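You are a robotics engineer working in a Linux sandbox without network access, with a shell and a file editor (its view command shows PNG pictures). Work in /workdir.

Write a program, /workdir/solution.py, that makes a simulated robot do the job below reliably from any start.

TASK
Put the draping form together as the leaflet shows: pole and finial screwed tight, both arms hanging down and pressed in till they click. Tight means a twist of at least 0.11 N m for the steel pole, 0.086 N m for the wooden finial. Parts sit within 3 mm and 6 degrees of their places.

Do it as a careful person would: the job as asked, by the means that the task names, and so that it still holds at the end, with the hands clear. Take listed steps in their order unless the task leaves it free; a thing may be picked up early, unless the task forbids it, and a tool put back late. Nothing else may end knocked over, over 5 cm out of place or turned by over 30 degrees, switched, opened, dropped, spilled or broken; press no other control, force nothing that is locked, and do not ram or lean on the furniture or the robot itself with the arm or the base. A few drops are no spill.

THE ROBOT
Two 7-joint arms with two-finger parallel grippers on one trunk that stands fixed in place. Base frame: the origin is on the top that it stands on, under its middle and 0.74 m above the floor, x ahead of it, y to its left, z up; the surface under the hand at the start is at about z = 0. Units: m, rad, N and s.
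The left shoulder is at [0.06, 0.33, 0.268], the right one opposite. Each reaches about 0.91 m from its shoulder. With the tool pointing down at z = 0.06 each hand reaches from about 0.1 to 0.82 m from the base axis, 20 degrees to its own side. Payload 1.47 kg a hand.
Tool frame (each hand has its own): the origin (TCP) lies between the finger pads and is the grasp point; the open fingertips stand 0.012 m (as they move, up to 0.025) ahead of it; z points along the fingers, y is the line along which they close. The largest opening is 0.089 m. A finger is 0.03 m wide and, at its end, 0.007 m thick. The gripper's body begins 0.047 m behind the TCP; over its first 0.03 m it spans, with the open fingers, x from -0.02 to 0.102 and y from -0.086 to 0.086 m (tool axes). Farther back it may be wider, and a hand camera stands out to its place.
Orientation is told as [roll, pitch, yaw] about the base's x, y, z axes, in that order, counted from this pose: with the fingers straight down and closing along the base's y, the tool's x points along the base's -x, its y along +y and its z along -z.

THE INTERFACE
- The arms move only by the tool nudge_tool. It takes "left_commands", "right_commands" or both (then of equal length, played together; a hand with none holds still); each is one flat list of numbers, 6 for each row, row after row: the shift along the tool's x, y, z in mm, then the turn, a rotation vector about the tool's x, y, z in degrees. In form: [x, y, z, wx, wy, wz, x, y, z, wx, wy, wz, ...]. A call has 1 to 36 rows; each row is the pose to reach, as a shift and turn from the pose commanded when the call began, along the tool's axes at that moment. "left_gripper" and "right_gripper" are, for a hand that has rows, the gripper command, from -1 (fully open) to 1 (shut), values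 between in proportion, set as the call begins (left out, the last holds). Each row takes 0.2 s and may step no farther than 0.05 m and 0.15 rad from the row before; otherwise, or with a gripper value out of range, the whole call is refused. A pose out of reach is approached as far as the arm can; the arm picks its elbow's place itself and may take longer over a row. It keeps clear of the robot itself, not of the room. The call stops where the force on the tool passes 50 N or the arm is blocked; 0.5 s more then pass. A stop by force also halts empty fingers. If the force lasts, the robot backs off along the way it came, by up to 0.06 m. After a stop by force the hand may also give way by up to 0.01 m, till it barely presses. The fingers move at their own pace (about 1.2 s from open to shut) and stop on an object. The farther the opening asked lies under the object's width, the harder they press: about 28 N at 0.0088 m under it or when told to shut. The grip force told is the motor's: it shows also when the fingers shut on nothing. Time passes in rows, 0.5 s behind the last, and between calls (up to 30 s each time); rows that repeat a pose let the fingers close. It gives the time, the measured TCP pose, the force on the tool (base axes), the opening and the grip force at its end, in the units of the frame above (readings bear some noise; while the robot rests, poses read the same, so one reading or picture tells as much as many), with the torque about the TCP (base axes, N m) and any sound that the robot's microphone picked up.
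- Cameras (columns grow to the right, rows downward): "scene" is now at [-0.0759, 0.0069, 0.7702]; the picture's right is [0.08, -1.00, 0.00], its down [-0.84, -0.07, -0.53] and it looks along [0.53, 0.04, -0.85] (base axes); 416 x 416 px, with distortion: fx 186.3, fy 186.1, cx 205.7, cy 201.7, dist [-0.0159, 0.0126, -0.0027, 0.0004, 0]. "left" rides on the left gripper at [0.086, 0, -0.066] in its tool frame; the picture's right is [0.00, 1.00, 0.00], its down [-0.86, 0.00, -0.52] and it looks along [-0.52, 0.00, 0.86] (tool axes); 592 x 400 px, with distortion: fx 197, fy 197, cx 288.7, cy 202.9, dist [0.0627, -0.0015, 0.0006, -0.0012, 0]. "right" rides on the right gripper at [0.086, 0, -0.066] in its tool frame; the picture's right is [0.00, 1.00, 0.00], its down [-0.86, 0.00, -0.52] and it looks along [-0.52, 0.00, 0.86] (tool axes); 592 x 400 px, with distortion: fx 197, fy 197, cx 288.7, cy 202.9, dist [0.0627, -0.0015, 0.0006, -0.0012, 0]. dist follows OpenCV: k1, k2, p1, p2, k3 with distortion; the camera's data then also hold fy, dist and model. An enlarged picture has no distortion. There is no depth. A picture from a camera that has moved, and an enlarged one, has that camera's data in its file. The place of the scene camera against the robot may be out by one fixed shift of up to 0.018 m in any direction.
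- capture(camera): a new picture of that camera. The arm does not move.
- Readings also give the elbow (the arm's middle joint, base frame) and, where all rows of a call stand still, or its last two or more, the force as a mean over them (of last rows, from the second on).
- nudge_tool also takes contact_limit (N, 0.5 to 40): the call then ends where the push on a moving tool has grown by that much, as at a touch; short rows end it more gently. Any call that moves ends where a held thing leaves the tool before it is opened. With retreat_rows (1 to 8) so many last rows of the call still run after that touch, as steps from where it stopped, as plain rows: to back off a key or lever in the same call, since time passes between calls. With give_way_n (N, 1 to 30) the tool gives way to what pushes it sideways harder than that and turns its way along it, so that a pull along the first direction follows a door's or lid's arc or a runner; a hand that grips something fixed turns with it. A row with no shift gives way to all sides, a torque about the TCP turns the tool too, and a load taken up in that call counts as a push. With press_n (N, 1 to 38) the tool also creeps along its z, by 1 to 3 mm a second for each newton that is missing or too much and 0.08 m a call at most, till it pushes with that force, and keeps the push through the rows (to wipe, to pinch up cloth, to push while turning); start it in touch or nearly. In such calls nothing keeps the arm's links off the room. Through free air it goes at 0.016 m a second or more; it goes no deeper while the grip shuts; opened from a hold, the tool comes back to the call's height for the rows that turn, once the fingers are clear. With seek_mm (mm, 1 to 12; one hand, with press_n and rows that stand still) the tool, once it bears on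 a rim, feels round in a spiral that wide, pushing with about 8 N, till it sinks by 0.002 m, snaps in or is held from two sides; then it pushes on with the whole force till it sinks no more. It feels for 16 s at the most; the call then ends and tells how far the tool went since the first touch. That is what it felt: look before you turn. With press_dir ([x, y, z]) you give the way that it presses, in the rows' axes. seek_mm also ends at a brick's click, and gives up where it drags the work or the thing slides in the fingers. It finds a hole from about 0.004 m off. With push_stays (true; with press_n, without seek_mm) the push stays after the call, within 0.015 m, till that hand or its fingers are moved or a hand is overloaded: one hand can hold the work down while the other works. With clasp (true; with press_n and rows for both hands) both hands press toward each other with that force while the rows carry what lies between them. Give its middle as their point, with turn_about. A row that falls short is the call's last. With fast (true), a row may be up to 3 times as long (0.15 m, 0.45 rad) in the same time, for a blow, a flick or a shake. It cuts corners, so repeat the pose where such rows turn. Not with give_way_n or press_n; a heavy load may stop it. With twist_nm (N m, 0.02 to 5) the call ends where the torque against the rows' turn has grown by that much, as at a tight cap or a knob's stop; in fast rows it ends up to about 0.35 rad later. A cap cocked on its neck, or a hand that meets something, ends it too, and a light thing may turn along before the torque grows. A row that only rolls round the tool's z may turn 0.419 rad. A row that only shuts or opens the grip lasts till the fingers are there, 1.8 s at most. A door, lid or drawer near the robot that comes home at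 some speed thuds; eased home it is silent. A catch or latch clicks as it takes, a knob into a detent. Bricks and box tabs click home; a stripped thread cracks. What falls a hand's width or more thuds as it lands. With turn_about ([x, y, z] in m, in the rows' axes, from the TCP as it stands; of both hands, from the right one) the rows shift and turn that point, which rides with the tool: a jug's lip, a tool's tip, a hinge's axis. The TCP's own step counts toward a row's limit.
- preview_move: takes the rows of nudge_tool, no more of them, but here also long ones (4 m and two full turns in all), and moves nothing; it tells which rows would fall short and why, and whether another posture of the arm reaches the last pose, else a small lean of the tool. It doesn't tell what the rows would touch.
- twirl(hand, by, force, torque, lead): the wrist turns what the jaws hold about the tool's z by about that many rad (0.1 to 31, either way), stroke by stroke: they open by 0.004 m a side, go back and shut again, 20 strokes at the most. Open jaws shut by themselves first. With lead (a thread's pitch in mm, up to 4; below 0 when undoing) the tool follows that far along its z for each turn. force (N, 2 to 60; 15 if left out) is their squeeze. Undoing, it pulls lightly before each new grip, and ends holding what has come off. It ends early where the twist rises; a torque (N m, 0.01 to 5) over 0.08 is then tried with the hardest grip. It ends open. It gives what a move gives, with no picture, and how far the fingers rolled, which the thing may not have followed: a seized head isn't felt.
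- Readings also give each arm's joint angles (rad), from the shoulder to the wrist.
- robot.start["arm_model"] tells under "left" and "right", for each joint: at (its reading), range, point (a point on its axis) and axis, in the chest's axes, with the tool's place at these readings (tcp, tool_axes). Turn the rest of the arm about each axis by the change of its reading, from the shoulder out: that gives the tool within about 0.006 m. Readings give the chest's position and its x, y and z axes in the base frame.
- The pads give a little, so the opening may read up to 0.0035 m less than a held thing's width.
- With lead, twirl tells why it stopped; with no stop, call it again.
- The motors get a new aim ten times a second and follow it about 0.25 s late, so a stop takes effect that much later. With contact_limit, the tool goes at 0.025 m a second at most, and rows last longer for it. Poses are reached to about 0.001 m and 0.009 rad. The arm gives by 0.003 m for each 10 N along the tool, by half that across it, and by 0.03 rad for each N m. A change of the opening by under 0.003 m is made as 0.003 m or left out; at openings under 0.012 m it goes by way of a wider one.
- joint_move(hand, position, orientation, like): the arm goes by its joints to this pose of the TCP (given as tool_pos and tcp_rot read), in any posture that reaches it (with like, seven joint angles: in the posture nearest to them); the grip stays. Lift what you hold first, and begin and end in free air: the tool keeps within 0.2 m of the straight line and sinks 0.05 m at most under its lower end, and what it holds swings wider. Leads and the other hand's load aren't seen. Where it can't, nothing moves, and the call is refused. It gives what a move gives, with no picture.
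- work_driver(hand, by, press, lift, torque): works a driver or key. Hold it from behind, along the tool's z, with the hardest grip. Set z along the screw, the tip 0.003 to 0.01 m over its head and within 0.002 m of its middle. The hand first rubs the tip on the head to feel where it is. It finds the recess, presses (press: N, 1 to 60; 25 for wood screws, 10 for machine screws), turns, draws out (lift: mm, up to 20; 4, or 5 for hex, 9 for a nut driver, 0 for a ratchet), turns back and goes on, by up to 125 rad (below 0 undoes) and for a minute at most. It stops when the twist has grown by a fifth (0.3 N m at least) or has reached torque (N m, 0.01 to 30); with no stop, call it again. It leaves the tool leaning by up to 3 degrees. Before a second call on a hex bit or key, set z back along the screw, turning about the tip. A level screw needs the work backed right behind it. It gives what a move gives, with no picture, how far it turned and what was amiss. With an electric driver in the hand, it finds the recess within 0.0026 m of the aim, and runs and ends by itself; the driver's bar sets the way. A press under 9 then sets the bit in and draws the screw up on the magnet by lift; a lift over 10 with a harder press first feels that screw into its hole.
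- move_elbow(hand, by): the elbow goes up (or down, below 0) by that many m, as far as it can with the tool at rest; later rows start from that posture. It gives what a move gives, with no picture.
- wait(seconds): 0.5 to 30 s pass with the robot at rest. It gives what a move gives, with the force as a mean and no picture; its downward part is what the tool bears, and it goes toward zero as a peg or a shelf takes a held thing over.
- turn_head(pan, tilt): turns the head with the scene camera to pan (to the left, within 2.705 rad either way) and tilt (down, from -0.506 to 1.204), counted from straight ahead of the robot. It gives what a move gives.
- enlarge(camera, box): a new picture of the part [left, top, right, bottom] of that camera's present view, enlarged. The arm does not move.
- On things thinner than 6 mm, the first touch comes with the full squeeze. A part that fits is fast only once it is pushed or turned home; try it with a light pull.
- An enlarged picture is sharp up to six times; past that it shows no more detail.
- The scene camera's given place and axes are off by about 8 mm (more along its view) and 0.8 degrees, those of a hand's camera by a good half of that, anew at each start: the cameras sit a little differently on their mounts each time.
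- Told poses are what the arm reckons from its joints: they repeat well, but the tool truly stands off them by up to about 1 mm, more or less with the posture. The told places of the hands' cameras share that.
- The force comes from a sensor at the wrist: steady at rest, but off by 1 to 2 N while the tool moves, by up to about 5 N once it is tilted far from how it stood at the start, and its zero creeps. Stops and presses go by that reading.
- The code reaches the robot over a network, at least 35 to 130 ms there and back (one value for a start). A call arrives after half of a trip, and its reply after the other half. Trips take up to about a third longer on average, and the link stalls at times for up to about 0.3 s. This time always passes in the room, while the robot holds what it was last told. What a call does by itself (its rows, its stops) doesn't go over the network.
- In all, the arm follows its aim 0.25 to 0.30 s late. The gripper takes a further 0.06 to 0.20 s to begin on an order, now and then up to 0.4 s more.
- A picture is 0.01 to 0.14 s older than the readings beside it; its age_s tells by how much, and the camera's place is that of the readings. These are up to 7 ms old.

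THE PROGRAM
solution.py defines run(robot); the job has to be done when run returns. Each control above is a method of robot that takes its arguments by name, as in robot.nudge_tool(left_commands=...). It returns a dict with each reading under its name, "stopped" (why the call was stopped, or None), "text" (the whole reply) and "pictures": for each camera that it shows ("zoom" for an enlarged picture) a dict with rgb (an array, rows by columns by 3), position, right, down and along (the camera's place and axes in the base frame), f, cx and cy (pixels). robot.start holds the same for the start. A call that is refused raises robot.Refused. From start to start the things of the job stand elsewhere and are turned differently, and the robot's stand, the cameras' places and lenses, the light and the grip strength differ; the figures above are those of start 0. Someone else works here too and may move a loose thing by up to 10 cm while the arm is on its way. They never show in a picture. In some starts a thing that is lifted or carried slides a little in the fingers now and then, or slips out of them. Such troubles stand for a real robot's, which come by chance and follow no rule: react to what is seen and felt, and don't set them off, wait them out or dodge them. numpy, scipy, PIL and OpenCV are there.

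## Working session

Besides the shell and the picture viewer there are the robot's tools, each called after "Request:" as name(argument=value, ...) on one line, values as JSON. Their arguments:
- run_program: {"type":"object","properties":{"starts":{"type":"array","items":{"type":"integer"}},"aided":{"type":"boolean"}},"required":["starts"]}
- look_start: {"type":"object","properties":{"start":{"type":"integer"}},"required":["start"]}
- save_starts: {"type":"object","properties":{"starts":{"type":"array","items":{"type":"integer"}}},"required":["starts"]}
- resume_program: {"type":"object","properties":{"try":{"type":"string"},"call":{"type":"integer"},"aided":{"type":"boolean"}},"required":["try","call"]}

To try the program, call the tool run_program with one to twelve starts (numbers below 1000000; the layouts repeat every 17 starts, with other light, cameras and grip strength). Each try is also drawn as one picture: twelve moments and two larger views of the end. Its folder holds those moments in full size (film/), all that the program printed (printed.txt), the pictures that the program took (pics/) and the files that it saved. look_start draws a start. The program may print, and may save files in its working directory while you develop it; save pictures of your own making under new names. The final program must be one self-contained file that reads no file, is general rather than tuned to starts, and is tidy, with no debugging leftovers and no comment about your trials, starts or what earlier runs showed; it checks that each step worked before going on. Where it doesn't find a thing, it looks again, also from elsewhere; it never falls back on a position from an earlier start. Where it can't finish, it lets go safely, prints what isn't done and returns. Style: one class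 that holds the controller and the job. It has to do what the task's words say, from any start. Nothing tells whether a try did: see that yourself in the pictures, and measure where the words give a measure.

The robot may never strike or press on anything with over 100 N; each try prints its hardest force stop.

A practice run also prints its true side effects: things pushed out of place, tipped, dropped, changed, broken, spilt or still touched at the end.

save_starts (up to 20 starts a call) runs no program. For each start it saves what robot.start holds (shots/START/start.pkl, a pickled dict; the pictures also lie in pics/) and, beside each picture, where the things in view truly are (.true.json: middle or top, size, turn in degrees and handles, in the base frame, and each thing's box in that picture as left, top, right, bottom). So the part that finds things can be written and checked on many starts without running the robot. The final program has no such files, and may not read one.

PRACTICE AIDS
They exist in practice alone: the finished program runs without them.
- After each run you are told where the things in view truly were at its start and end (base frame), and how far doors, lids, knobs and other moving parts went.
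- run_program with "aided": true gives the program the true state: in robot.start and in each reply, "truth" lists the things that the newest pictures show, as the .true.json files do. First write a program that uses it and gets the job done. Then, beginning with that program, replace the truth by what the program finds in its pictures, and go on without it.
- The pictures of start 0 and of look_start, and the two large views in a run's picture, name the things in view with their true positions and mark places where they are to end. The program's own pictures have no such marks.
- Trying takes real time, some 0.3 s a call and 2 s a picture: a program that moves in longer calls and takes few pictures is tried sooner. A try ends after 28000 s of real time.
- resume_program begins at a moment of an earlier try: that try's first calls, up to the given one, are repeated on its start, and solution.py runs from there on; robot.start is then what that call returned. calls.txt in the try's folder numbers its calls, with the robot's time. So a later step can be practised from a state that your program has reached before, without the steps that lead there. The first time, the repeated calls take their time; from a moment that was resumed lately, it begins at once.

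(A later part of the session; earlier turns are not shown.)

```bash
        """Shuts the fingers on a thing, after a last look at it."""
        self.set_opening(hand, grip.width + PLAY)
        index = self.approach(hand, *self.pick_plan(hand, name, grip))
        if index is None:
            raise Setback(f'the {name} is out of reach')
        views = []
        for height in (0.075, 0.035):
            self.glide(hand, shift(0, 0, height) @ self.things[name] @ grip.tools[index], rest=1)
            views.append(self.zoom(hand, place(self.things[name], self.kind(name).points), 0.014))
            if not self.refit(name, views):
                raise Setback(f'the {name} is not where it was')
        goal = self.things[name] @ grip.tools[index]
        self.glide(hand, shift(0, 0, 0.03) @ goal)
        self.glide(hand, goal, step=0.005, rest=1, contact_limit=5)
        if self.tool(hand)[2, 3] > goal[2, 3] + 0.002:
            raise Setback(f'the fingers met something on their way to the {name}')
        self.steer(hand, (0, 0, 0), goal[:3, 3], 0.8 * MM)
        self.set_opening(hand, 0)
        self.note('closed', name, self.opening(hand), self.now[hand + '_finger_force'], self.force(hand), (inverse(goal) @ self.tool(hand))[:3, 3] / MM)
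        if abs(self.opening(hand) - grip.width) > 0.006:
            raise Setback(f'the fingers did not close on the {name} as they should')
        self.held[hand], self.things[name] = (name, inverse(self.tool(hand)) @ self.things[name]), None

    def take(self, hand, name, grip):
        self.grasp(hand, name, grip)
        self.slide(hand, 0.075 * Z, step=0.01, rest=1)
        self.look_at_load(hand)

    def refit(self, name, views):
        """Corrects a thing's pose by close pictures; tells whether they show it there."""
        spread = {'finial': (5, 5, 1, 3, 3, 8), 'arm': (5, 5, .3, 0, 0, 4), 'pole': (5, 5, 1, 0, 0, 2)}.get(
            name.split()[0], (5, 5, .2, 0, 0, 4 * (self.kind(name).period > 0)))
        guess = self.guess(name, self.things[name], spread)
        self.fit(views, [guess], (30, 20, 14, 8, 4, 2.5))
        self.note('close look', name, guess.score, guess.worst, guess.count, (guess.pose - self.things[name])[:3, 3] / MM)
        if guess.worst > 0.42:
            self.things[name] = guess.pose
        return guess.worst > 0.42

    def load_pose(self, hand):
        return self.tool(hand) @ self.held[hand][1]

    def load_guess(self, hand, hold=None):
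        """A guess for a load; it is free in the ways in which it can shift between the pads."""
        name, hold = self.held[hand][0], self.held[hand][1] if hold is None else hold
        if name.startswith('arm'):
            along = place(inverse(hold @ LIMB), (0, 0, .012))[2]
            return self.guess(name, hold, (1.5, 1, 1.5, 1.5, 1.5, 5), hand=hand, pivot=hold @ LIMB @ shift(0, 0, along))
        if name == 'finial':
            return self.guess(name, hold, (1.5, .5, 1.5, 5, 2, 0), hand=hand, pivot=frame(place(hold, .023 * Z), hold[:3, 2], Y))
        return self.guess(name, hold, (2, .7, 2, .5, 2, .5), hand=hand, pivot=shift(0, 0, .012))

    def slips(self, hand, slides, swings):
        """Guesses for a load that has slid down by these ways and swung between the pads by these angles."""
        name, hold = self.held[hand]
        pivot, down = self.load_guess(hand).pivot, unit(-self.tool(hand)[2, :3] * (1, 0, 1))
        swivels = (0, -12, 12) if name == 'finial' else (0,)
        axis = Y @ pivot[:3, :3]
        return [self.load_guess(hand, shift(down * slide) @ pivot @ turn(axis * swing * DEG) @ turn(X * swivel * DEG)
                                @ inverse(pivot) @ hold) for slide in slides for swing in swings for swivel in swivels]

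    def look_at_load(self, hand):
        """Measures how the load sits in the fingers; it may have slid or swung between them."""
        name, hold = self.held[hand]
        kind = self.kind(name)
        load = self.best_fit([self.zoom(hand, place(self.load_pose(hand), kind.points), 0.014)], self.slips(hand, (0, .004), [0]))
        if load.score < 0.5:
            wide = self.zoom(hand, place(self.load_pose(hand), kind.points), 0.014 + 0.5 * kind.radius)
            rival = self.best_fit([wide], self.slips(hand, (0, .008), range(-48, 49, 8 if kind.radius > 0.04 else 16)))
            self.fit([self.zoom(hand, place(self.tool(hand) @ rival.pose, kind.points), 0.014)], [rival])
            load = rival if rival.score > load.score + 0.08 else load
        self.note('load', name, load.score, load.count, (load.pose - hold)[:3, 3] / MM, rotation_vector(load.pose @ inverse(hold)) / DEG)
        if load.score < 0.3:
            raise Setback(f'the {name} cannot be seen in the fingers')
        self.held[hand] = name, load.pose

    def form_guess(self, spread):
        """All that is put together so far, as one thing to be fitted."""
        return self.joint_guess({name: self.things[name] for name in self.form}, spread)

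    def move_form(self, foot):
        change = foot @ inverse(self.things['foot'])
        self.things.update({name: change @ self.things[name] for name in self.form})

    def form_points(self):
        return np.concatenate([place(self.things[name], self.kind(name).points) for name in self.form])

    def look_at_form(self, hand):
        form = self.form_guess((4, 4, .2, 0, 0, 0))
        self.fit([self.zoom(hand, self.form_points())], [form], (30, 20, 14, 8, 4, 2.5))
        self.note('form', form.score, form.count, (form.pose - self.things['foot'])[:3, 3] / MM)
        if form.score < 0.4:
            raise Setback('the form is not where it was')
        self.move_form(form.pose)

    def line_up(self, hand, views):
        """Measures the load and what it goes on in the same pictures."""
        name, hold = self.held[hand]
        on_torso = 'torso' in self.form
        load = self.load_guess(hand)
        base = self.upper_guess((2, 2, .5, .3, .3, 3)) if on_torso else self.form_guess((1.5, 1.5, .3, 0, 0, 0))
        self.fit(views, [load, base], (20, 14, 8, 4, 2.5))
        self.note('line up', name, load.score, load.count, (load.pose - hold)[:3, 3] / MM, base.score, base.count, (base.pose - self.things[base.names[0]])[:3, 3] / MM)
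        if min(base.score, load.score) < 0.3:
            raise Setback(f'the {name} cannot be lined up with the form')
        self.held[hand] = name, load.pose
        (self.move_upper if on_torso else self.move_form)(base.pose)

    def gap(self, hand):
        """How high the load is over its seat."""
        return self.load_pose(hand)[2, 3] - self.seat(self.held[hand][0])[2, 3]

    def mouth(self, hand):
        """The point of the load that meets the pole or the stud first, in the load's own frame."""
        return Z * (0.062 if self.held[hand][0] == 'cage' else 0)

    def upright(self, hand, spot):
        """The tool's pose that has the load standing upright at a spot."""
        return frame(spot, Z, self.load_pose(hand)[:3, 1]) @ inverse(self.held[hand][1])

    def hover(self, hand, height, aside=np.zeros(3)):
        """Brings the load upright over its seat, at this height."""
        name, hold = self.held[hand]
        target = place(self.seat(name), height * Z) + aside
        self.glide(hand, self.upright(hand, target), step=0.01, rest=1)
        self.steer(hand, place(hold, self.mouth(hand)), target + self.mouth(hand))

    def lower(self, hand, height, aside):
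        """Lowers the load along its seat's axis to this height over the seat; tells whether it was held up."""
        name, mouth = self.held[hand][0], self.mouth(hand)
        way = place(self.seat(name), mouth + height * Z) + aside - place(self.load_pose(hand), mouth)
        way[:2] *= 0.7
        stopped = self.slide(hand, way, step=0.003, rest=2, contact_limit=7)['stopped']
        return bool(stopped) or self.gap(hand) > height + 0.0015

    def feel_down(self, hand, low, play):
        """Lowers the load to within the play of a height. It eases away from what presses on it sideways,
        and where it is held up it tries a little to each side."""
        unloaded, aside, centre, misses = self.force(hand), np.zeros(3), np.zeros(3), 0
        phase, deepest = self.random.uniform(0, 2 * np.pi), self.gap(hand)
        for _ in range(30):
            height = max(self.gap(hand) - 0.02, low)
            held_up = self.lower(hand, height, aside)
            push = (self.force(hand) - unloaded) * (1, 1, 0)
            self.note('lowered', self.held[hand][0], held_up, self.gap(hand) / MM, self.force(hand) - unloaded, aside[:2] / MM, (self.load_pose(hand) - self.seat(self.held[hand][0]))[:2, 3] / MM)
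            if self.gap(hand) < low + play and (held_up or height == low):
                return
            if self.gap(hand) < deepest - 0.004:
                deepest, centre, misses = self.gap(hand), aside, 0
            if np.linalg.norm(push) > 1.5:
                aside = aside + unit(push) * (0.3 + 0.15 * np.linalg.norm(push)) * MM
            elif held_up and misses < 6:
                aside, misses = centre + 2.2 * MM * heading(phase + AROUND[[0, 12, 4, 16, 8, 20]][misses]), misses + 1
                self.slide(hand, 2 * MM * Z)
                self.hover(hand, self.gap(hand), aside)
            elif held_up:
                break
        raise Setback(f'the {self.held[hand][0]} did not go down on to its seat')

    def let_go(self, hand, rise):
        name = self.held[hand][0]
        self.things[name], self.held[hand] = self.load_pose(hand), None
        self.set_opening(hand, self.opening(hand) + PLAY + 0.002)
        self.slide(hand, rise * Z, rest=1)

    def resting(self, name, pose, spot):
        """The thing turned as in this pose, lying on the table with its middle over a spot."""
        kind = self.kind(name)
        return shift(*(spot[:2] - place(pose, kind.middle)[:2]), -place(pose, kind.points)[:, 2].min()) @ pose

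    def fallen(self, name, pose):
        """Where to look first for a thing that was lost at this pose."""
        kind = self.kind(name)
        rest = max(kind.rests, key=lambda rest: rest[2, :3] @ pose[2, :3])
        return self.resting(name, turn(Z * (bearing(pose[:3, 0]) - bearing(rest[:3, 0]))) @ rest, place(pose, kind.middle))

    def free_spots(self, name, start, count=6):
        """Places on the table with much room round them, also once the form stands; the nearer to the start the better."""
        spots = np.array([(x, y, 0.02) for x in np.arange(.18, .62, .03) for y in np.arange(-.42, .43, .03)])
        scenery = self.scenery({name: None, 'outline': self.things['foot']})
        tall = self.distances(spots + 0.12 * Z, scenery)[:, scenery.names != 'table'].min(axis=1)
        low = self.distances(spots, scenery)[:, scenery.names != 'table'].min(axis=1)
        bases = np.min([np.linalg.norm((spots - arm.points[0])[:, :2], axis=1) for arm in self.arms.values()], axis=0)
        ways = np.linalg.norm((spots - start)[:, :2], axis=1)
        merit = np.minimum(low, 0.12) + np.minimum(tall, 0.16) + np.minimum(bases, 0.3) - 0.1 * ways
        merit[(low < 0.045) | (ways < 0.06) | ~self.on_table(spots, 0.14)] = -np.inf
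        chosen = []
        while len(chosen) < count and np.isfinite(merit.max()):
            chosen.append(spots[merit.argmax()])
            merit[np.linalg.norm(spots - chosen[-1], axis=1) < 0.09] = -np.inf
        return chosen

    @staticmethod
    def above_table(tool, width):
        """Whether the corners of the pads stay off the table."""
        corners = [(x, y * (width / 2 + 0.007), fingertip_reach(width)) for x in (-.015, .015) for y in (-1, 1)]
        return place(tool, corners)[:, 2].min() > 1.4 * MM

    def landing_plan(self, hand, name, hold, rests, spots, **changes):
        """Tracks that set a load down on one of the spots, in one of the attitudes of rests."""
        if not self.kind(name).period:
            hold = frame(hold[:3, 3], hold[:3, 2], Y)
        rests = [rest for rest in rests if self.above_table(self.resting(name, rest, Z) @ inverse(hold), changes['opening'])]
        tools = [self.resting(name, turn(Z * angle) @ rest, spot) @ inverse(hold)
                 for rest in rests for spot in spots for angle in AROUND[::2]]
        tracks, situations = self.descents(hand, tools, 0.06, [], load=(name, hold), things={name: None}, **changes)
        return tracks.reshape(-1, len(situations), 4, 4), situations

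    def put_down(self, hand, rests):
        """Sets the load down on a free spot, in one of the attitudes of rests."""
        name, hold = self.held[hand]
        kind = self.kind(name)
        tracks, situations = self.landing_plan(hand, name, hold, rests, self.free_spots(name, self.load_pose(hand)[:3, 3]),
                                               opening=self.opening(hand) + PLAY)
        index = self.approach(hand, tracks, situations)
        if index is None:
            raise Setback(f'no place was found for the {name}')
        self.glide(hand, shift(0, 0, 0.02) @ tracks[index][-1], rest=1)
        self.look_at_load(hand)
        if self.load_pose(hand)[2, 2] > 0.9:
            self.glide(hand, self.upright(hand, self.load_pose(hand)[:3, 3]), rest=1)
        self.slide(hand, -Z * (place(self.load_pose(hand), kind.points)[:, 2].min() + 0.5 * MM),
                   step=0.003, rest=1, contact_limit=4)
        self.note('set down', name, place(self.load_pose(hand), kind.points)[:, 2].min() / MM, self.force(hand), self.load_pose(hand)[:3, 2])
        self.let_go(hand, 0.06)
        if not self.refit(name, [self.zoom(hand, place(self.things[name], kind.points), 0.014)]):
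            self.inspect(name)

    def relocate(self, name, grips, rests):
        """Moves a thing to a free spot, into one of the attitudes of rests; tells whether any of the grips allowed that."""
        spots = self.free_spots(name, self.things[name][:3, 3])
        lying = self.resting(name, self.things[name], Z)
        choice = self.choose_grip(name, [grip for grip in grips if self.above_table(lying @ grip.tools[0], grip.width)],
                                  lambda hand, hold, **changes: self.landing_plan(hand, name, hold, rests, spots, **changes))
        if choice is not None:
            self.take(choice[0], name, choice[1])
            self.put_down(choice[0], rests)
        return choice is not None

    def side_grips(self, name, leans, change=0, depth=None):
        """Grips across a part that lies on its side, for a hand that then tips it up by the change, in degrees."""
        pose, (height, width, usual) = self.things[name], TIPPING[name]
        level = shift(place(pose, height * Z)) @ turn(Z * bearing(pose[:3, 2]))
        ends_low = abs(change - angle_between(pose[:3, 2], Z) / DEG) > 15
        return [grip(0, width, usual if depth is None else depth, side * (lean + 1e-3),
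                     np.clip((abs(lean) - abs(lean - change) * ends_low) / 50, -1, 1) * 0.006, [np.pi * (side < 0)],
                     (abs(lean - change / 2) / 30 if name == 'finial' else abs(lean) / 30), at=inverse(pose) @ level)
                for lean in leans for side in (1, -1)]

    def draw_out(self, name):
        """Pinches a part above its middle, clear of what lies beside it, and draws it across the table into the open."""
        middle, scenery = place(self.things[name], self.kind(name).middle), self.scenery({name: None})
        ways = np.array([0.04 * heading(angle) for angle in AROUND])
        rooms = self.distances(middle + ways[:, None] * np.array([.25, .5, 1])[:, None], scenery)
        way = ways[rooms[..., scenery.names != 'table'].min(axis=2).sum(axis=1).argmax()]
        choice = self.choose_grip(name, self.side_grips(name, [0], depth=-0.0035), lambda hand, hold, **changes: self.descents(
            hand, [shift(way) @ self.things[name] @ inverse(hold)], 0.06, [name], load=None, **changes))
        if choice is not None:
            self.grasp(choice[0], name, choice[1])
            self.slide(choice[0], way, step=0.005, rest=1, contact_limit=8)
            self.let_go(choice[0], 0.075)
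            self.inspect(name)
        return choice is not None

    def stand_up(self, name):
        """Tips a part that lies on its side upright, in as many regrasps as that takes; tells whether it stands."""
        tilts = [angle_between(rest[:3, 2], Z) / DEG for rest in self.kind(name).rests]
        for _ in range(6):
            tilt = angle_between(self.things[name][:3, 2], Z) / DEG
            self.note('tilt', name, tilt)
            if tilt < 15 or name not in TIPPING:
                break
            goal, now = max(other for other in tilts if other < tilt - 15), min(tilts, key=lambda other: abs(other - tilt))
            if not (self.relocate(name, self.side_grips(name, range(0, 61, 10), tilt - goal), tipped(goal, -goal)[:1 + (goal > 0)])
                    or self.relocate(name, self.side_grips(name, range(-45, 46, 15)), tipped(now, -now))
                    or self.draw_out(name)):
                break
        return self.things[name][2, 2] > 0.96
E
python3 - <<'E'
exec(open('/workdir/dev/ed.py').read())
sub('20_robot.py',"""        tracks = np.array(tracks)
        best, costs = np.zeros((len(tracks), 7)), np.full(len(tracks), np.inf)
""","""        tracks = np.array(tracks)
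        best, costs = np.zeros((max(len(tracks), 1), 7)), np.full(max(len(tracks), 1), np.inf)
        if not len(tracks):
            return best, costs
""")
sub('20_robot.py',"""        if np.isfinite(costs[best]):
            self.hints[hand] = postures[best]
""","""        if not np.isfinite(costs[best]):
            return np.inf, self.column(hand)
        self.hints[hand] = postures[best]
""")
cut('60_job.py',"    # ---- The job ----","    def tighten_pole(self):",'''
    # ---- The stack ----

    def grips(self, name):
        return self.arm_grips(name) if name.startswith('arm') else GRIPS[name]

    def awkward(self, name):
        """Whether a part could hardly be taken as it lies, once all before it are put together."""
        if name == 'finial' and self.things[name][2, 2] < 0.96:
            return True
        later = {**dict.fromkeys(ORDER[:ORDER.index(name)]), 'outline': self.things['foot']}
        return not any(cost < 5 for cost, _, _ in self.pick_options(name, self.grips(name), things=later)[:1])

    def make_room(self):
        """While the form is still low, stands the finial up and moves the parts that would later be out of reach."""
        for name in ('finial', 'plate', 'arm 1', 'arm 2'):
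            if self.holder(name):
                self.put_down(self.holder(name), self.any_rest(name))
            if self.things[name] is not None and self.awkward(name):
                self.inspect(name)
                if name == 'finial':
                    self.stand_up(name)
                if (name.startswith('arm') or self.things[name][2, 2] > 0.96) and self.awkward(name):
                    self.relocate(name, self.grips(name), [shift(-self.things[name][:3, 3]) @ self.things[name]])

    def any_rest(self, name):
        """All attitudes in which a load may be set down."""
        rests = list(self.kind(name).rests)
        if name.startswith('arm'):
            return [turn(X * angle) @ rests[0] for angle in AROUND[::2]]
        return rests + [inverse(rest) for rest in rests[1:]] if name in TIPPING else rests[:1]

    def fetch(self, name):
        """Takes a part of the stack, unless a hand has it already, and carries it over its seat; gives the hand."""
        hand = self.holder(name)
        if hand is not None and self.load_pose(hand)[2, 2] < 0.9:
            self.put_down(hand, self.any_rest(name))
            hand = None
        if hand is None:
            self.inspect(name)
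            if not self.stand_up(name):
                raise Setback(f'the {name} could not be stood up')
            choice = self.choose_grip(name, GRIPS[name], lambda hand, hold, **changes: self.seat_plan(
                hand, name, hold, AROUND[::2], **changes))
            if choice is None:
                raise Setback(f'the {name} is out of reach')
            hand, grip = choice
            self.take(hand, name, grip)
            self.mark(name + '_taken')
        if self.approach(hand, *self.seat_plan(hand, name, self.held[hand][1])) is None:
            raise Setback(f'the {name} cannot be brought to its seat')
        self.rest(hand)
        self.look_at_load(hand)
        return hand

    def thread_on(self, hand, play):
        """Lines the load up with its seat and lowers it; it has to come within this play of the seat."""
        name = self.held[hand][0]
        entry = SEATS[name][2]
        for height in (self.gap(hand), entry + 0.008):
            self.hover(hand, height)
            tip = place(self.seat(name), entry * Z + self.mouth(hand))
            base = place(self.things['torso'], PARTS['torso'].points) if 'torso' in self.form else self.form_points()
            self.line_up(hand, [self.zoom(hand, base), self.zoom(hand, [tip, self.load_pose(hand)[:3, 3]], 0.03)])
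        self.hover(hand, entry + 0.004)
        if name == 'ring':
            self.feel_down(hand, POLE_SHOULDER + 0.008, 0.002)
            self.line_up(hand, [self.zoom(hand, self.form_points())])
            self.hover(hand, POLE_SHOULDER + 0.004)
        self.feel_down(hand, -0.002, play + 0.002)

    def settle(self, name):
        """Counts a part as being on its seat."""
        self.things[name] = frame(self.seat(name)[:3, 3], Z, self.things[name][:3, 1])
        self.form.append(name)

    def stack(self, name):
        hand = self.fetch(name)
        self.thread_on(hand, 0.003)
        self.let_go(hand, SEATS[name][2] + 0.03 if name in ('ring', 'cage') else 0.07)
        self.settle(name)

    def true_up(self, hand):
        """Catches the thread of a load that sits askew in the fingers, and takes it anew along its axis."""
        name, hold = self.held[hand]
        if angle_between(hold[:3, 2], -Z) < 2 * DEG and abs(hold[0, 3]) < 0.002:
            return
        axis = shift(self.load_pose(hand)[:3, 3])
        for _ in range(4):
            self.glide(hand, axis @ turn(-Z * 0.2) @ inverse(axis) @ self.aims[hand])
        pose = frame(self.load_pose(hand)[:3, 3], Z, self.tool(hand)[:3, 1])
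        grasp = pose @ GRIPS[name][0].tools[0]
        self.set_opening(hand, GRIPS[name][0].width + PLAY)
        self.glide(hand, grasp, step=0.005, rest=1)
        self.steer(hand, (0, 0, 0), grasp[:3, 3])
        self.held[hand] = name, inverse(self.tool(hand)) @ pose
        self.note('trued up', angle_between(hold[:3, 2], -Z) / DEG, hold[:3, 3] / MM)

    def screw_down(self, hand, pitch):
        """Turns the load down its thread till it is snug, and lets go of it."""
        name = self.held[hand][0]
        self.true_up(hand)
        for _ in range(6):
            reply = self.call('twirl', hand=hand, by=31, force=60, torque=0.07, lead=pitch)
            self.aims[hand] = self.tool(hand)
            self.note('twirl', bool(reply['stopped']), reply['fingers rolled'], self.gap(hand) / MM)
            if reply['stopped'] and self.gap(hand) < 0.0025:
                break
        else:
            self.set_opening(hand, 0)
            raise Setback(f'the {name} did not take its thread')
        self.things[name], self.held[hand] = self.load_pose(hand), None
        self.settle(name)

    def screw_pole(self):
        if 'pole' not in self.form:
            hand = self.fetch('pole')
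            self.thread_on(hand, 0.007)
            self.screw_down(hand, 1.25)
            self.set_opening(hand, 0.032)
            self.slide(hand, 0.07 * Z, rest=1)
            self.look_at_form(hand)

''')
sub('60_job.py',"while len(twists) < 17 and min(twists[-2:]) < 0.2:","while len(twists) < 17 and min(twists[-2:]) < 0.15:")
sub('60_job.py',"if np.median(twists[-3:]) < 0.14:","if sorted(twists)[-2] < 0.135:")
cut('60_job.py',"    def stand_finial_up(self):","    def hold_plan(self","")
sub('60_job.py',"opening = self.opening_for(grips[0].width) * (grips[0].width > 0)","opening = (grips[0].width + PLAY) * (grips[0].width > 0)")
sub('60_job.py',"self.set_opening(hand, self.opening_for(grips[0].width))","self.set_opening(hand, grips[0].width + PLAY)")
sub('60_job.py',"self.set_opening(hand, self.opening_for(self.opening(hand)))","self.set_opening(hand, self.opening(hand) + PLAY)")
cut('60_job.py',"    def screw_finial(self):","    def tighten_finial(self",'''    def screw_finial(self):
        hand = self.fetch('finial')
        self.bar_shoulder(OTHER[hand])
        self.look_at_load(hand)
        self.thread_on(hand, 0.007)
        self.mark('finial_on')
        self.screw_down(hand, 1.0)
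        self.mark('finial_twirled')
        self.tighten_finial(hand)
        self.set_opening(hand, 0.049)
        self.slide(hand, 0.05 * Z, rest=1)
        self.look_at_torso(hand, (0, -.2, -.4, -.6))
        self.back_off(OTHER[hand])

''')
sub('70_arms.py',"opening = self.opening_for(grip.width)","opening = grip.width + 0.02")
sub('70_arms.py',"""                        presser, socket, inverse(grip.tools[0]), things=self.spun(angle), other=None))""","""                        presser, socket, inverse(grip.tools[0]), things=self.spun(angle), other=None), tries=8)""")
cut('70_arms.py',"    def mount_arm(self, name, socket):","        self.offer_arm(hand, socket)",'''    def mount_arm(self, name, socket):
        if self.holder(name) is None:
            self.inspect(name)
            self.pressing = giver, pick, _, angle = self.plan_pressing(name, socket)
            if abs(angle) > 0.01:
                self.spin_torso(angle)
            self.take(giver, name, pick)
        giver, _, grip, _ = self.pressing
        hand = OTHER[giver]
        if self.held[giver]:
            self.hand_over(giver, grip)
''')
E
cat > src/80_run.py <<'E'

    # ---- The whole of it ----

    def back_off(self, hand):
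        """Opens fingers that are shut on something they do not carry, and goes back to where the close work began."""
        self.aims[hand] = self.tool(hand)
        if self.held[hand] is None and self.opening(hand) > 0.003 and self.now[hand + '_finger_force'] > 5:
            self.set_opening(hand, self.opening(hand) + PLAY)
        way = (self.berths[hand] - self.tool(hand))[:3, 3]
        if np.linalg.norm(way) > 0.003:
            self.slide(hand, way, step=0.01, contact_limit=10)

    def empty_hands(self):
        for hand in HANDS:
            if self.held[hand]:
                self.put_down(hand, self.any_rest(self.held[hand][0]))

    def persist(self, label, step, attempts=6):
        """Tries a step till it works, each time after a new look round; tells whether it did."""
        for attempt in range(attempts):
            try:
                if attempt:
                    for hand in HANDS:
                        self.back_off(hand)
                if attempt in (2, 4):
                    self.empty_hands()
                if step != self.survey:
                    self.refresh()
                step()
                return True
            except Setback as setback:
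                print(f'{label}: {setback}')
                self.note('SETBACK', label, setback)
                self.mark(f'setback_{self.stage}_{attempt}')
        return False

    def work(self, first=0):
        steps = [('finding the parts', self.survey), ('making room', self.make_room),
                 ('screwing the pole on', self.screw_pole), ('tightening the pole', self.tighten_pole),
                 ('the pincushion', lambda: self.stack('ring')), ('the cage', lambda: self.stack('cage')),
                 ('making room', self.make_room), ('the torso', lambda: self.stack('torso')),
                 ('the neck plate', lambda: self.stack('plate')), ('the finial', self.screw_finial),
                 ('the first arm', lambda: self.mount_arm('arm 1', SOCKETS[0])),
                 ('the second arm', lambda: self.mount_arm('arm 2', SOCKETS[1]))]
        for index, (label, step) in list(enumerate(steps))[first:]:
            self.stage = index
            if not self.persist(label, step):
                print('Not done: ' + ', '.join(label for label, _ in steps[index:]))
                break
            self.mark(f'step{index}')
        else:
            print('The draping form is put together.')
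        self.withdraw()

    def withdraw(self):
        """Lets go of everything and takes both hands clear."""
        for action in (lambda: [self.back_off(hand) for hand in HANDS], self.empty_hands, self.empty_hands,
                       lambda: [self.park(hand) for hand in HANDS]):
            try:
                action()
            except Setback as setback:
                print(f'withdrawing: {setback}')
E
grep -n "opening_for\|origins\|look_closely\|FINIAL_TILTS\|LYING_ARM" src/*.py dev/devbase.py dev/fake.py | cut -c1-150
python3 - <<'E'
exec(open('/workdir/dev/ed.py').read())
sub('07_parts.py',"LYING_ARM = frame((-.005, -.0764, .0237), (-.499, -.019, .866), (.867, 0, .499))\n","")
p='/workdir/dev/devbase.py'
sub(p,"def bright(rgb)","LYING_ARM = frame((-.005, -.0764, .0237), (-.499, -.019, .866), (.867, 0, .499))\ndef bright(rgb)")
sub(p,"; vars(j).setdefault('origins',{})","")
sub(p,"""        before=[SimpleNamespace(**vars(g)) for g in guesses]
        super().fit(views,guesses,*a,**k)
        if self.saving and not self.searching:
""","""        super().fit(views,guesses,*a,**k)
        if self.saving and not self.searching:
""")
sub(p,"    searching=False\n","""    searching=False
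    def best_fit(self,views,guesses,*a,**k):
        s,self.searching=self.searching,True
        try: g=super().best_fit(views,guesses,*a,**k)
        finally: self.searching=s
        if self.saving and not s:
            self.fits+=1; cv2.imwrite('fit_%04d_%03d_b.jpg'%(self.calls,self.fits),draw(self,views[0],[g],'#%d best %s %.2f'%(self.calls,g.names[0],g.score)))
        return g
    def record(self,v):
        if self.saving:
            w={k:x for k,x in vars(v).items() if k not in('rgb','tints','slopes')}; w['jpg']=cv2.imencode('.jpg',v.rgb,[cv2.IMWRITE_JPEG_QUALITY,96,cv2.IMWRITE_JPEG_SAMPLING_FACTOR,cv2.IMWRITE_JPEG_SAMPLING_FACTOR_444])[1]
            pickle.dump((w,{k:x for k,x in vars(self).items() if k in('things','mounts','held','now','form','table','walls','arms','lost')}),open('rec_%04d.pkl'%self.calls,'wb'))
        return v
    def zoom(self,*a,**k): return self.record(super().zoom(*a,**k))
    def panorama(self,*a,**k): return self.record(super().panorama(*a,**k))
""")
sub('/workdir/dev/fake.py',"def take(self,h,n,g): self.expect=g.width; super().take(h,n,g); self.expect=0","def grasp(self,h,n,g): self.expect=g.width; super().grasp(h,n,g); self.expect=0")
sub('/workdir/dev/fake.py',"g.score,g.count=1,100","g.score,g.worst,g.count=1,1,100")
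sub('/workdir/dev/fake.py',"def lower(self,h,low,aside=np.zeros(3)): super().lower(h,max(low,0),aside); return False","def lower(self,h,low,aside): return super().lower(h,max(low,0),aside)\n    def update_neighbours(self,*a): pass")
sub('/workdir/dev/fake.py',"def zoom(self,c,*a):","def zoom(self,c,*a,**k):")
sub('/workdir/dev/fake.py',"self.things['finial']=self.resting('finial',turn(Z*t['yaw']*DEG)@turn(Y*t['tilt']*DEG),np.array(t['centre']))","self.things['finial']=shift(0,0,.009*(s%17==16))@self.resting('finial',turn(Z*t['yaw']*DEG)@turn(Y*t['tilt']*DEG),np.array(t['centre']))")
E
python3 dev/build.py dev/devbase.py dev/e8.py; export OMP_NUM_THREADS=1; (python3 dev/fake.py 0 4 13 3 > /tmp/f1.txt 2>&1 &); timeout 550 python3 dev/fake.py 14 16 5 12 2>&1 | tail -20; cat /tmp/f1.txt
```

```text
src/07_parts.py:124:LYING_ARM = frame((-.005, -.0764, .0237), (-.499, -.019, .866), (.867, 0, .499))
dev/devbase.py:54:        j=cls.__new__(cls); vars(j).update(pickle.loads(zlib.decompress(base64.b64decode(blob)))); j.robot=robot; j.overviews={}; va
dev/devbase.py:62:            self.things[n]=shift(t['centre'][0],t['centre'][1],z)@turn(Z*t['yaw']*DEG)@(LYING_ARM if n[:3]=='arm' else np.eye(4))
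14 63s legs 148 calls 390 unreached 2 The draping form is put together. | 
16 30s legs 68 calls 194 unreached 0 making room: the finial is not where it was | the finial: the finial was not found | the finial: the finial was not found | the finial: the finial was not found | the finial: the finial was not found | the finial: the finial was not found | the finial: the finial was not found | Not done: the finial, the first arm, the second arm | 
<string>:732: UserWarning: Gimbal lock detected. Setting third angle to zero since it is not possible to uniquely determine all angles.
5 61s legs 129 calls 362 unreached 0 The draping form is put together. | 
12 63s legs 131 calls 362 unreached 0 The draping form is put together. | 
0 64s legs 121 calls 353 unreached 0 The draping form is put together. | 
4 111s legs 153 calls 389 unreached 0 the first arm: the arm 1 is out of reach | The draping form is put together. | 
```

```bash
cd /workdir; ls; ls src dev | head -80; wc -l src/*; cat /tmp/f1.txt; tail -30 /tmp/fake_16.txt
```

```text
dev
pics
runs
shots
solution.py
src
start0
dev:
a.png
b.png
build.py
data.py
devbase.py
e1.py
e2.py
e3.py
e4.py
e5.py
e6.py
e7.py
e8.py
ed.py
fake.py
job.py
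lay2.py
layouts.pkl
layouts.py
lib.py
m9.pkl
mklay.py
mont.py
ortho.py
shapefit.py
spheres.py
t1.py
t10.py
t11.py
t12.py
t13.py
t14.py
t15.py
t16.py
t17.py
t18.py
t19.py
t2.py
t3.py
t4.py
t5.py
t6.py
t7.py
t8.py
t9.py
tools.py
top.py

src:
00_head.py
05_shapes.py
07_parts.py
10_class.py
20_robot.py
30_vision.py
35_finding.py
40_handling.py
60_job.py
70_arms.py
80_run.py
   115 src/00_head.py
    38 src/05_shapes.py
   160 src/07_parts.py
    34 src/10_class.py
   437 src/20_robot.py
   301 src/30_vision.py
   276 src/35_finding.py
   337 src/40_handling.py
   258 src/60_job.py
   194 src/70_arms.py
    62 src/80_run.py
  2212 total
0 64s legs 121 calls 353 unreached 0 The draping form is put together. | 
4 111s legs 153 calls 389 unreached 0 the first arm: the arm 1 is out of reach | The draping form is put together. | 
13 58s legs 147 calls 391 unreached 0 The draping form is put together. | 
inspected plate [1.00 1.00 0.00] 1 [0.3299 0.2098 -0.0005] [0 0 1]
tilt plate 0.002511
  option plate right 2.516
  best left 48 48 0.6766 [0.07 -0.69 -0.51 1.68 -0.36 2.05 -0.51]
  best right 24 21 1.149 [0.43 0.81 0.91 1.58 -0.69 1.11 -1.89]
close look plate 1 1 100 [0 0 0]
close look plate 1 1 100 [0 0 0]
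closed plate 0.036 0 [0 0 0] [0.0223 -0.0141 -0.01]
load plate 1 100 [0 0 0] [-0 0 0]
MARK plate_taken 91
  best right 24 23 1.324 [0.92 0.00 0.39 1.26 0.00 1.88 -1.80]
load plate 1 100 [0 0 0] [-0 0 0]
line up plate 1 100 [0 0 0] 1 100 [-0 0 0]
line up plate 1 100 [0 0 0] 1 100 [-0 -0 0]
lowered plate False 0.7306 [0 0 0] [0 0] [-0.0051 0.0028]
lowered plate False -0.02067 [0 0 0] [0 0] [-0.0074 -0.0016]
MARK step8 91
  best right 48 22 2.296 [-1.12 -0.53 0.24 1.70 0.13 1.96 -1.65]
SETBACK the finial the finial was not found
MARK setback_9_0 92
SETBACK the finial the finial was not found
MARK setback_9_1 92
SETBACK the finial the finial was not found
MARK setback_9_2 92
SETBACK the finial the finial was not found
MARK setback_9_3 92
SETBACK the finial the finial was not found
MARK setback_9_4 92
SETBACK the finial the finial was not found
MARK setback_9_5 92
```

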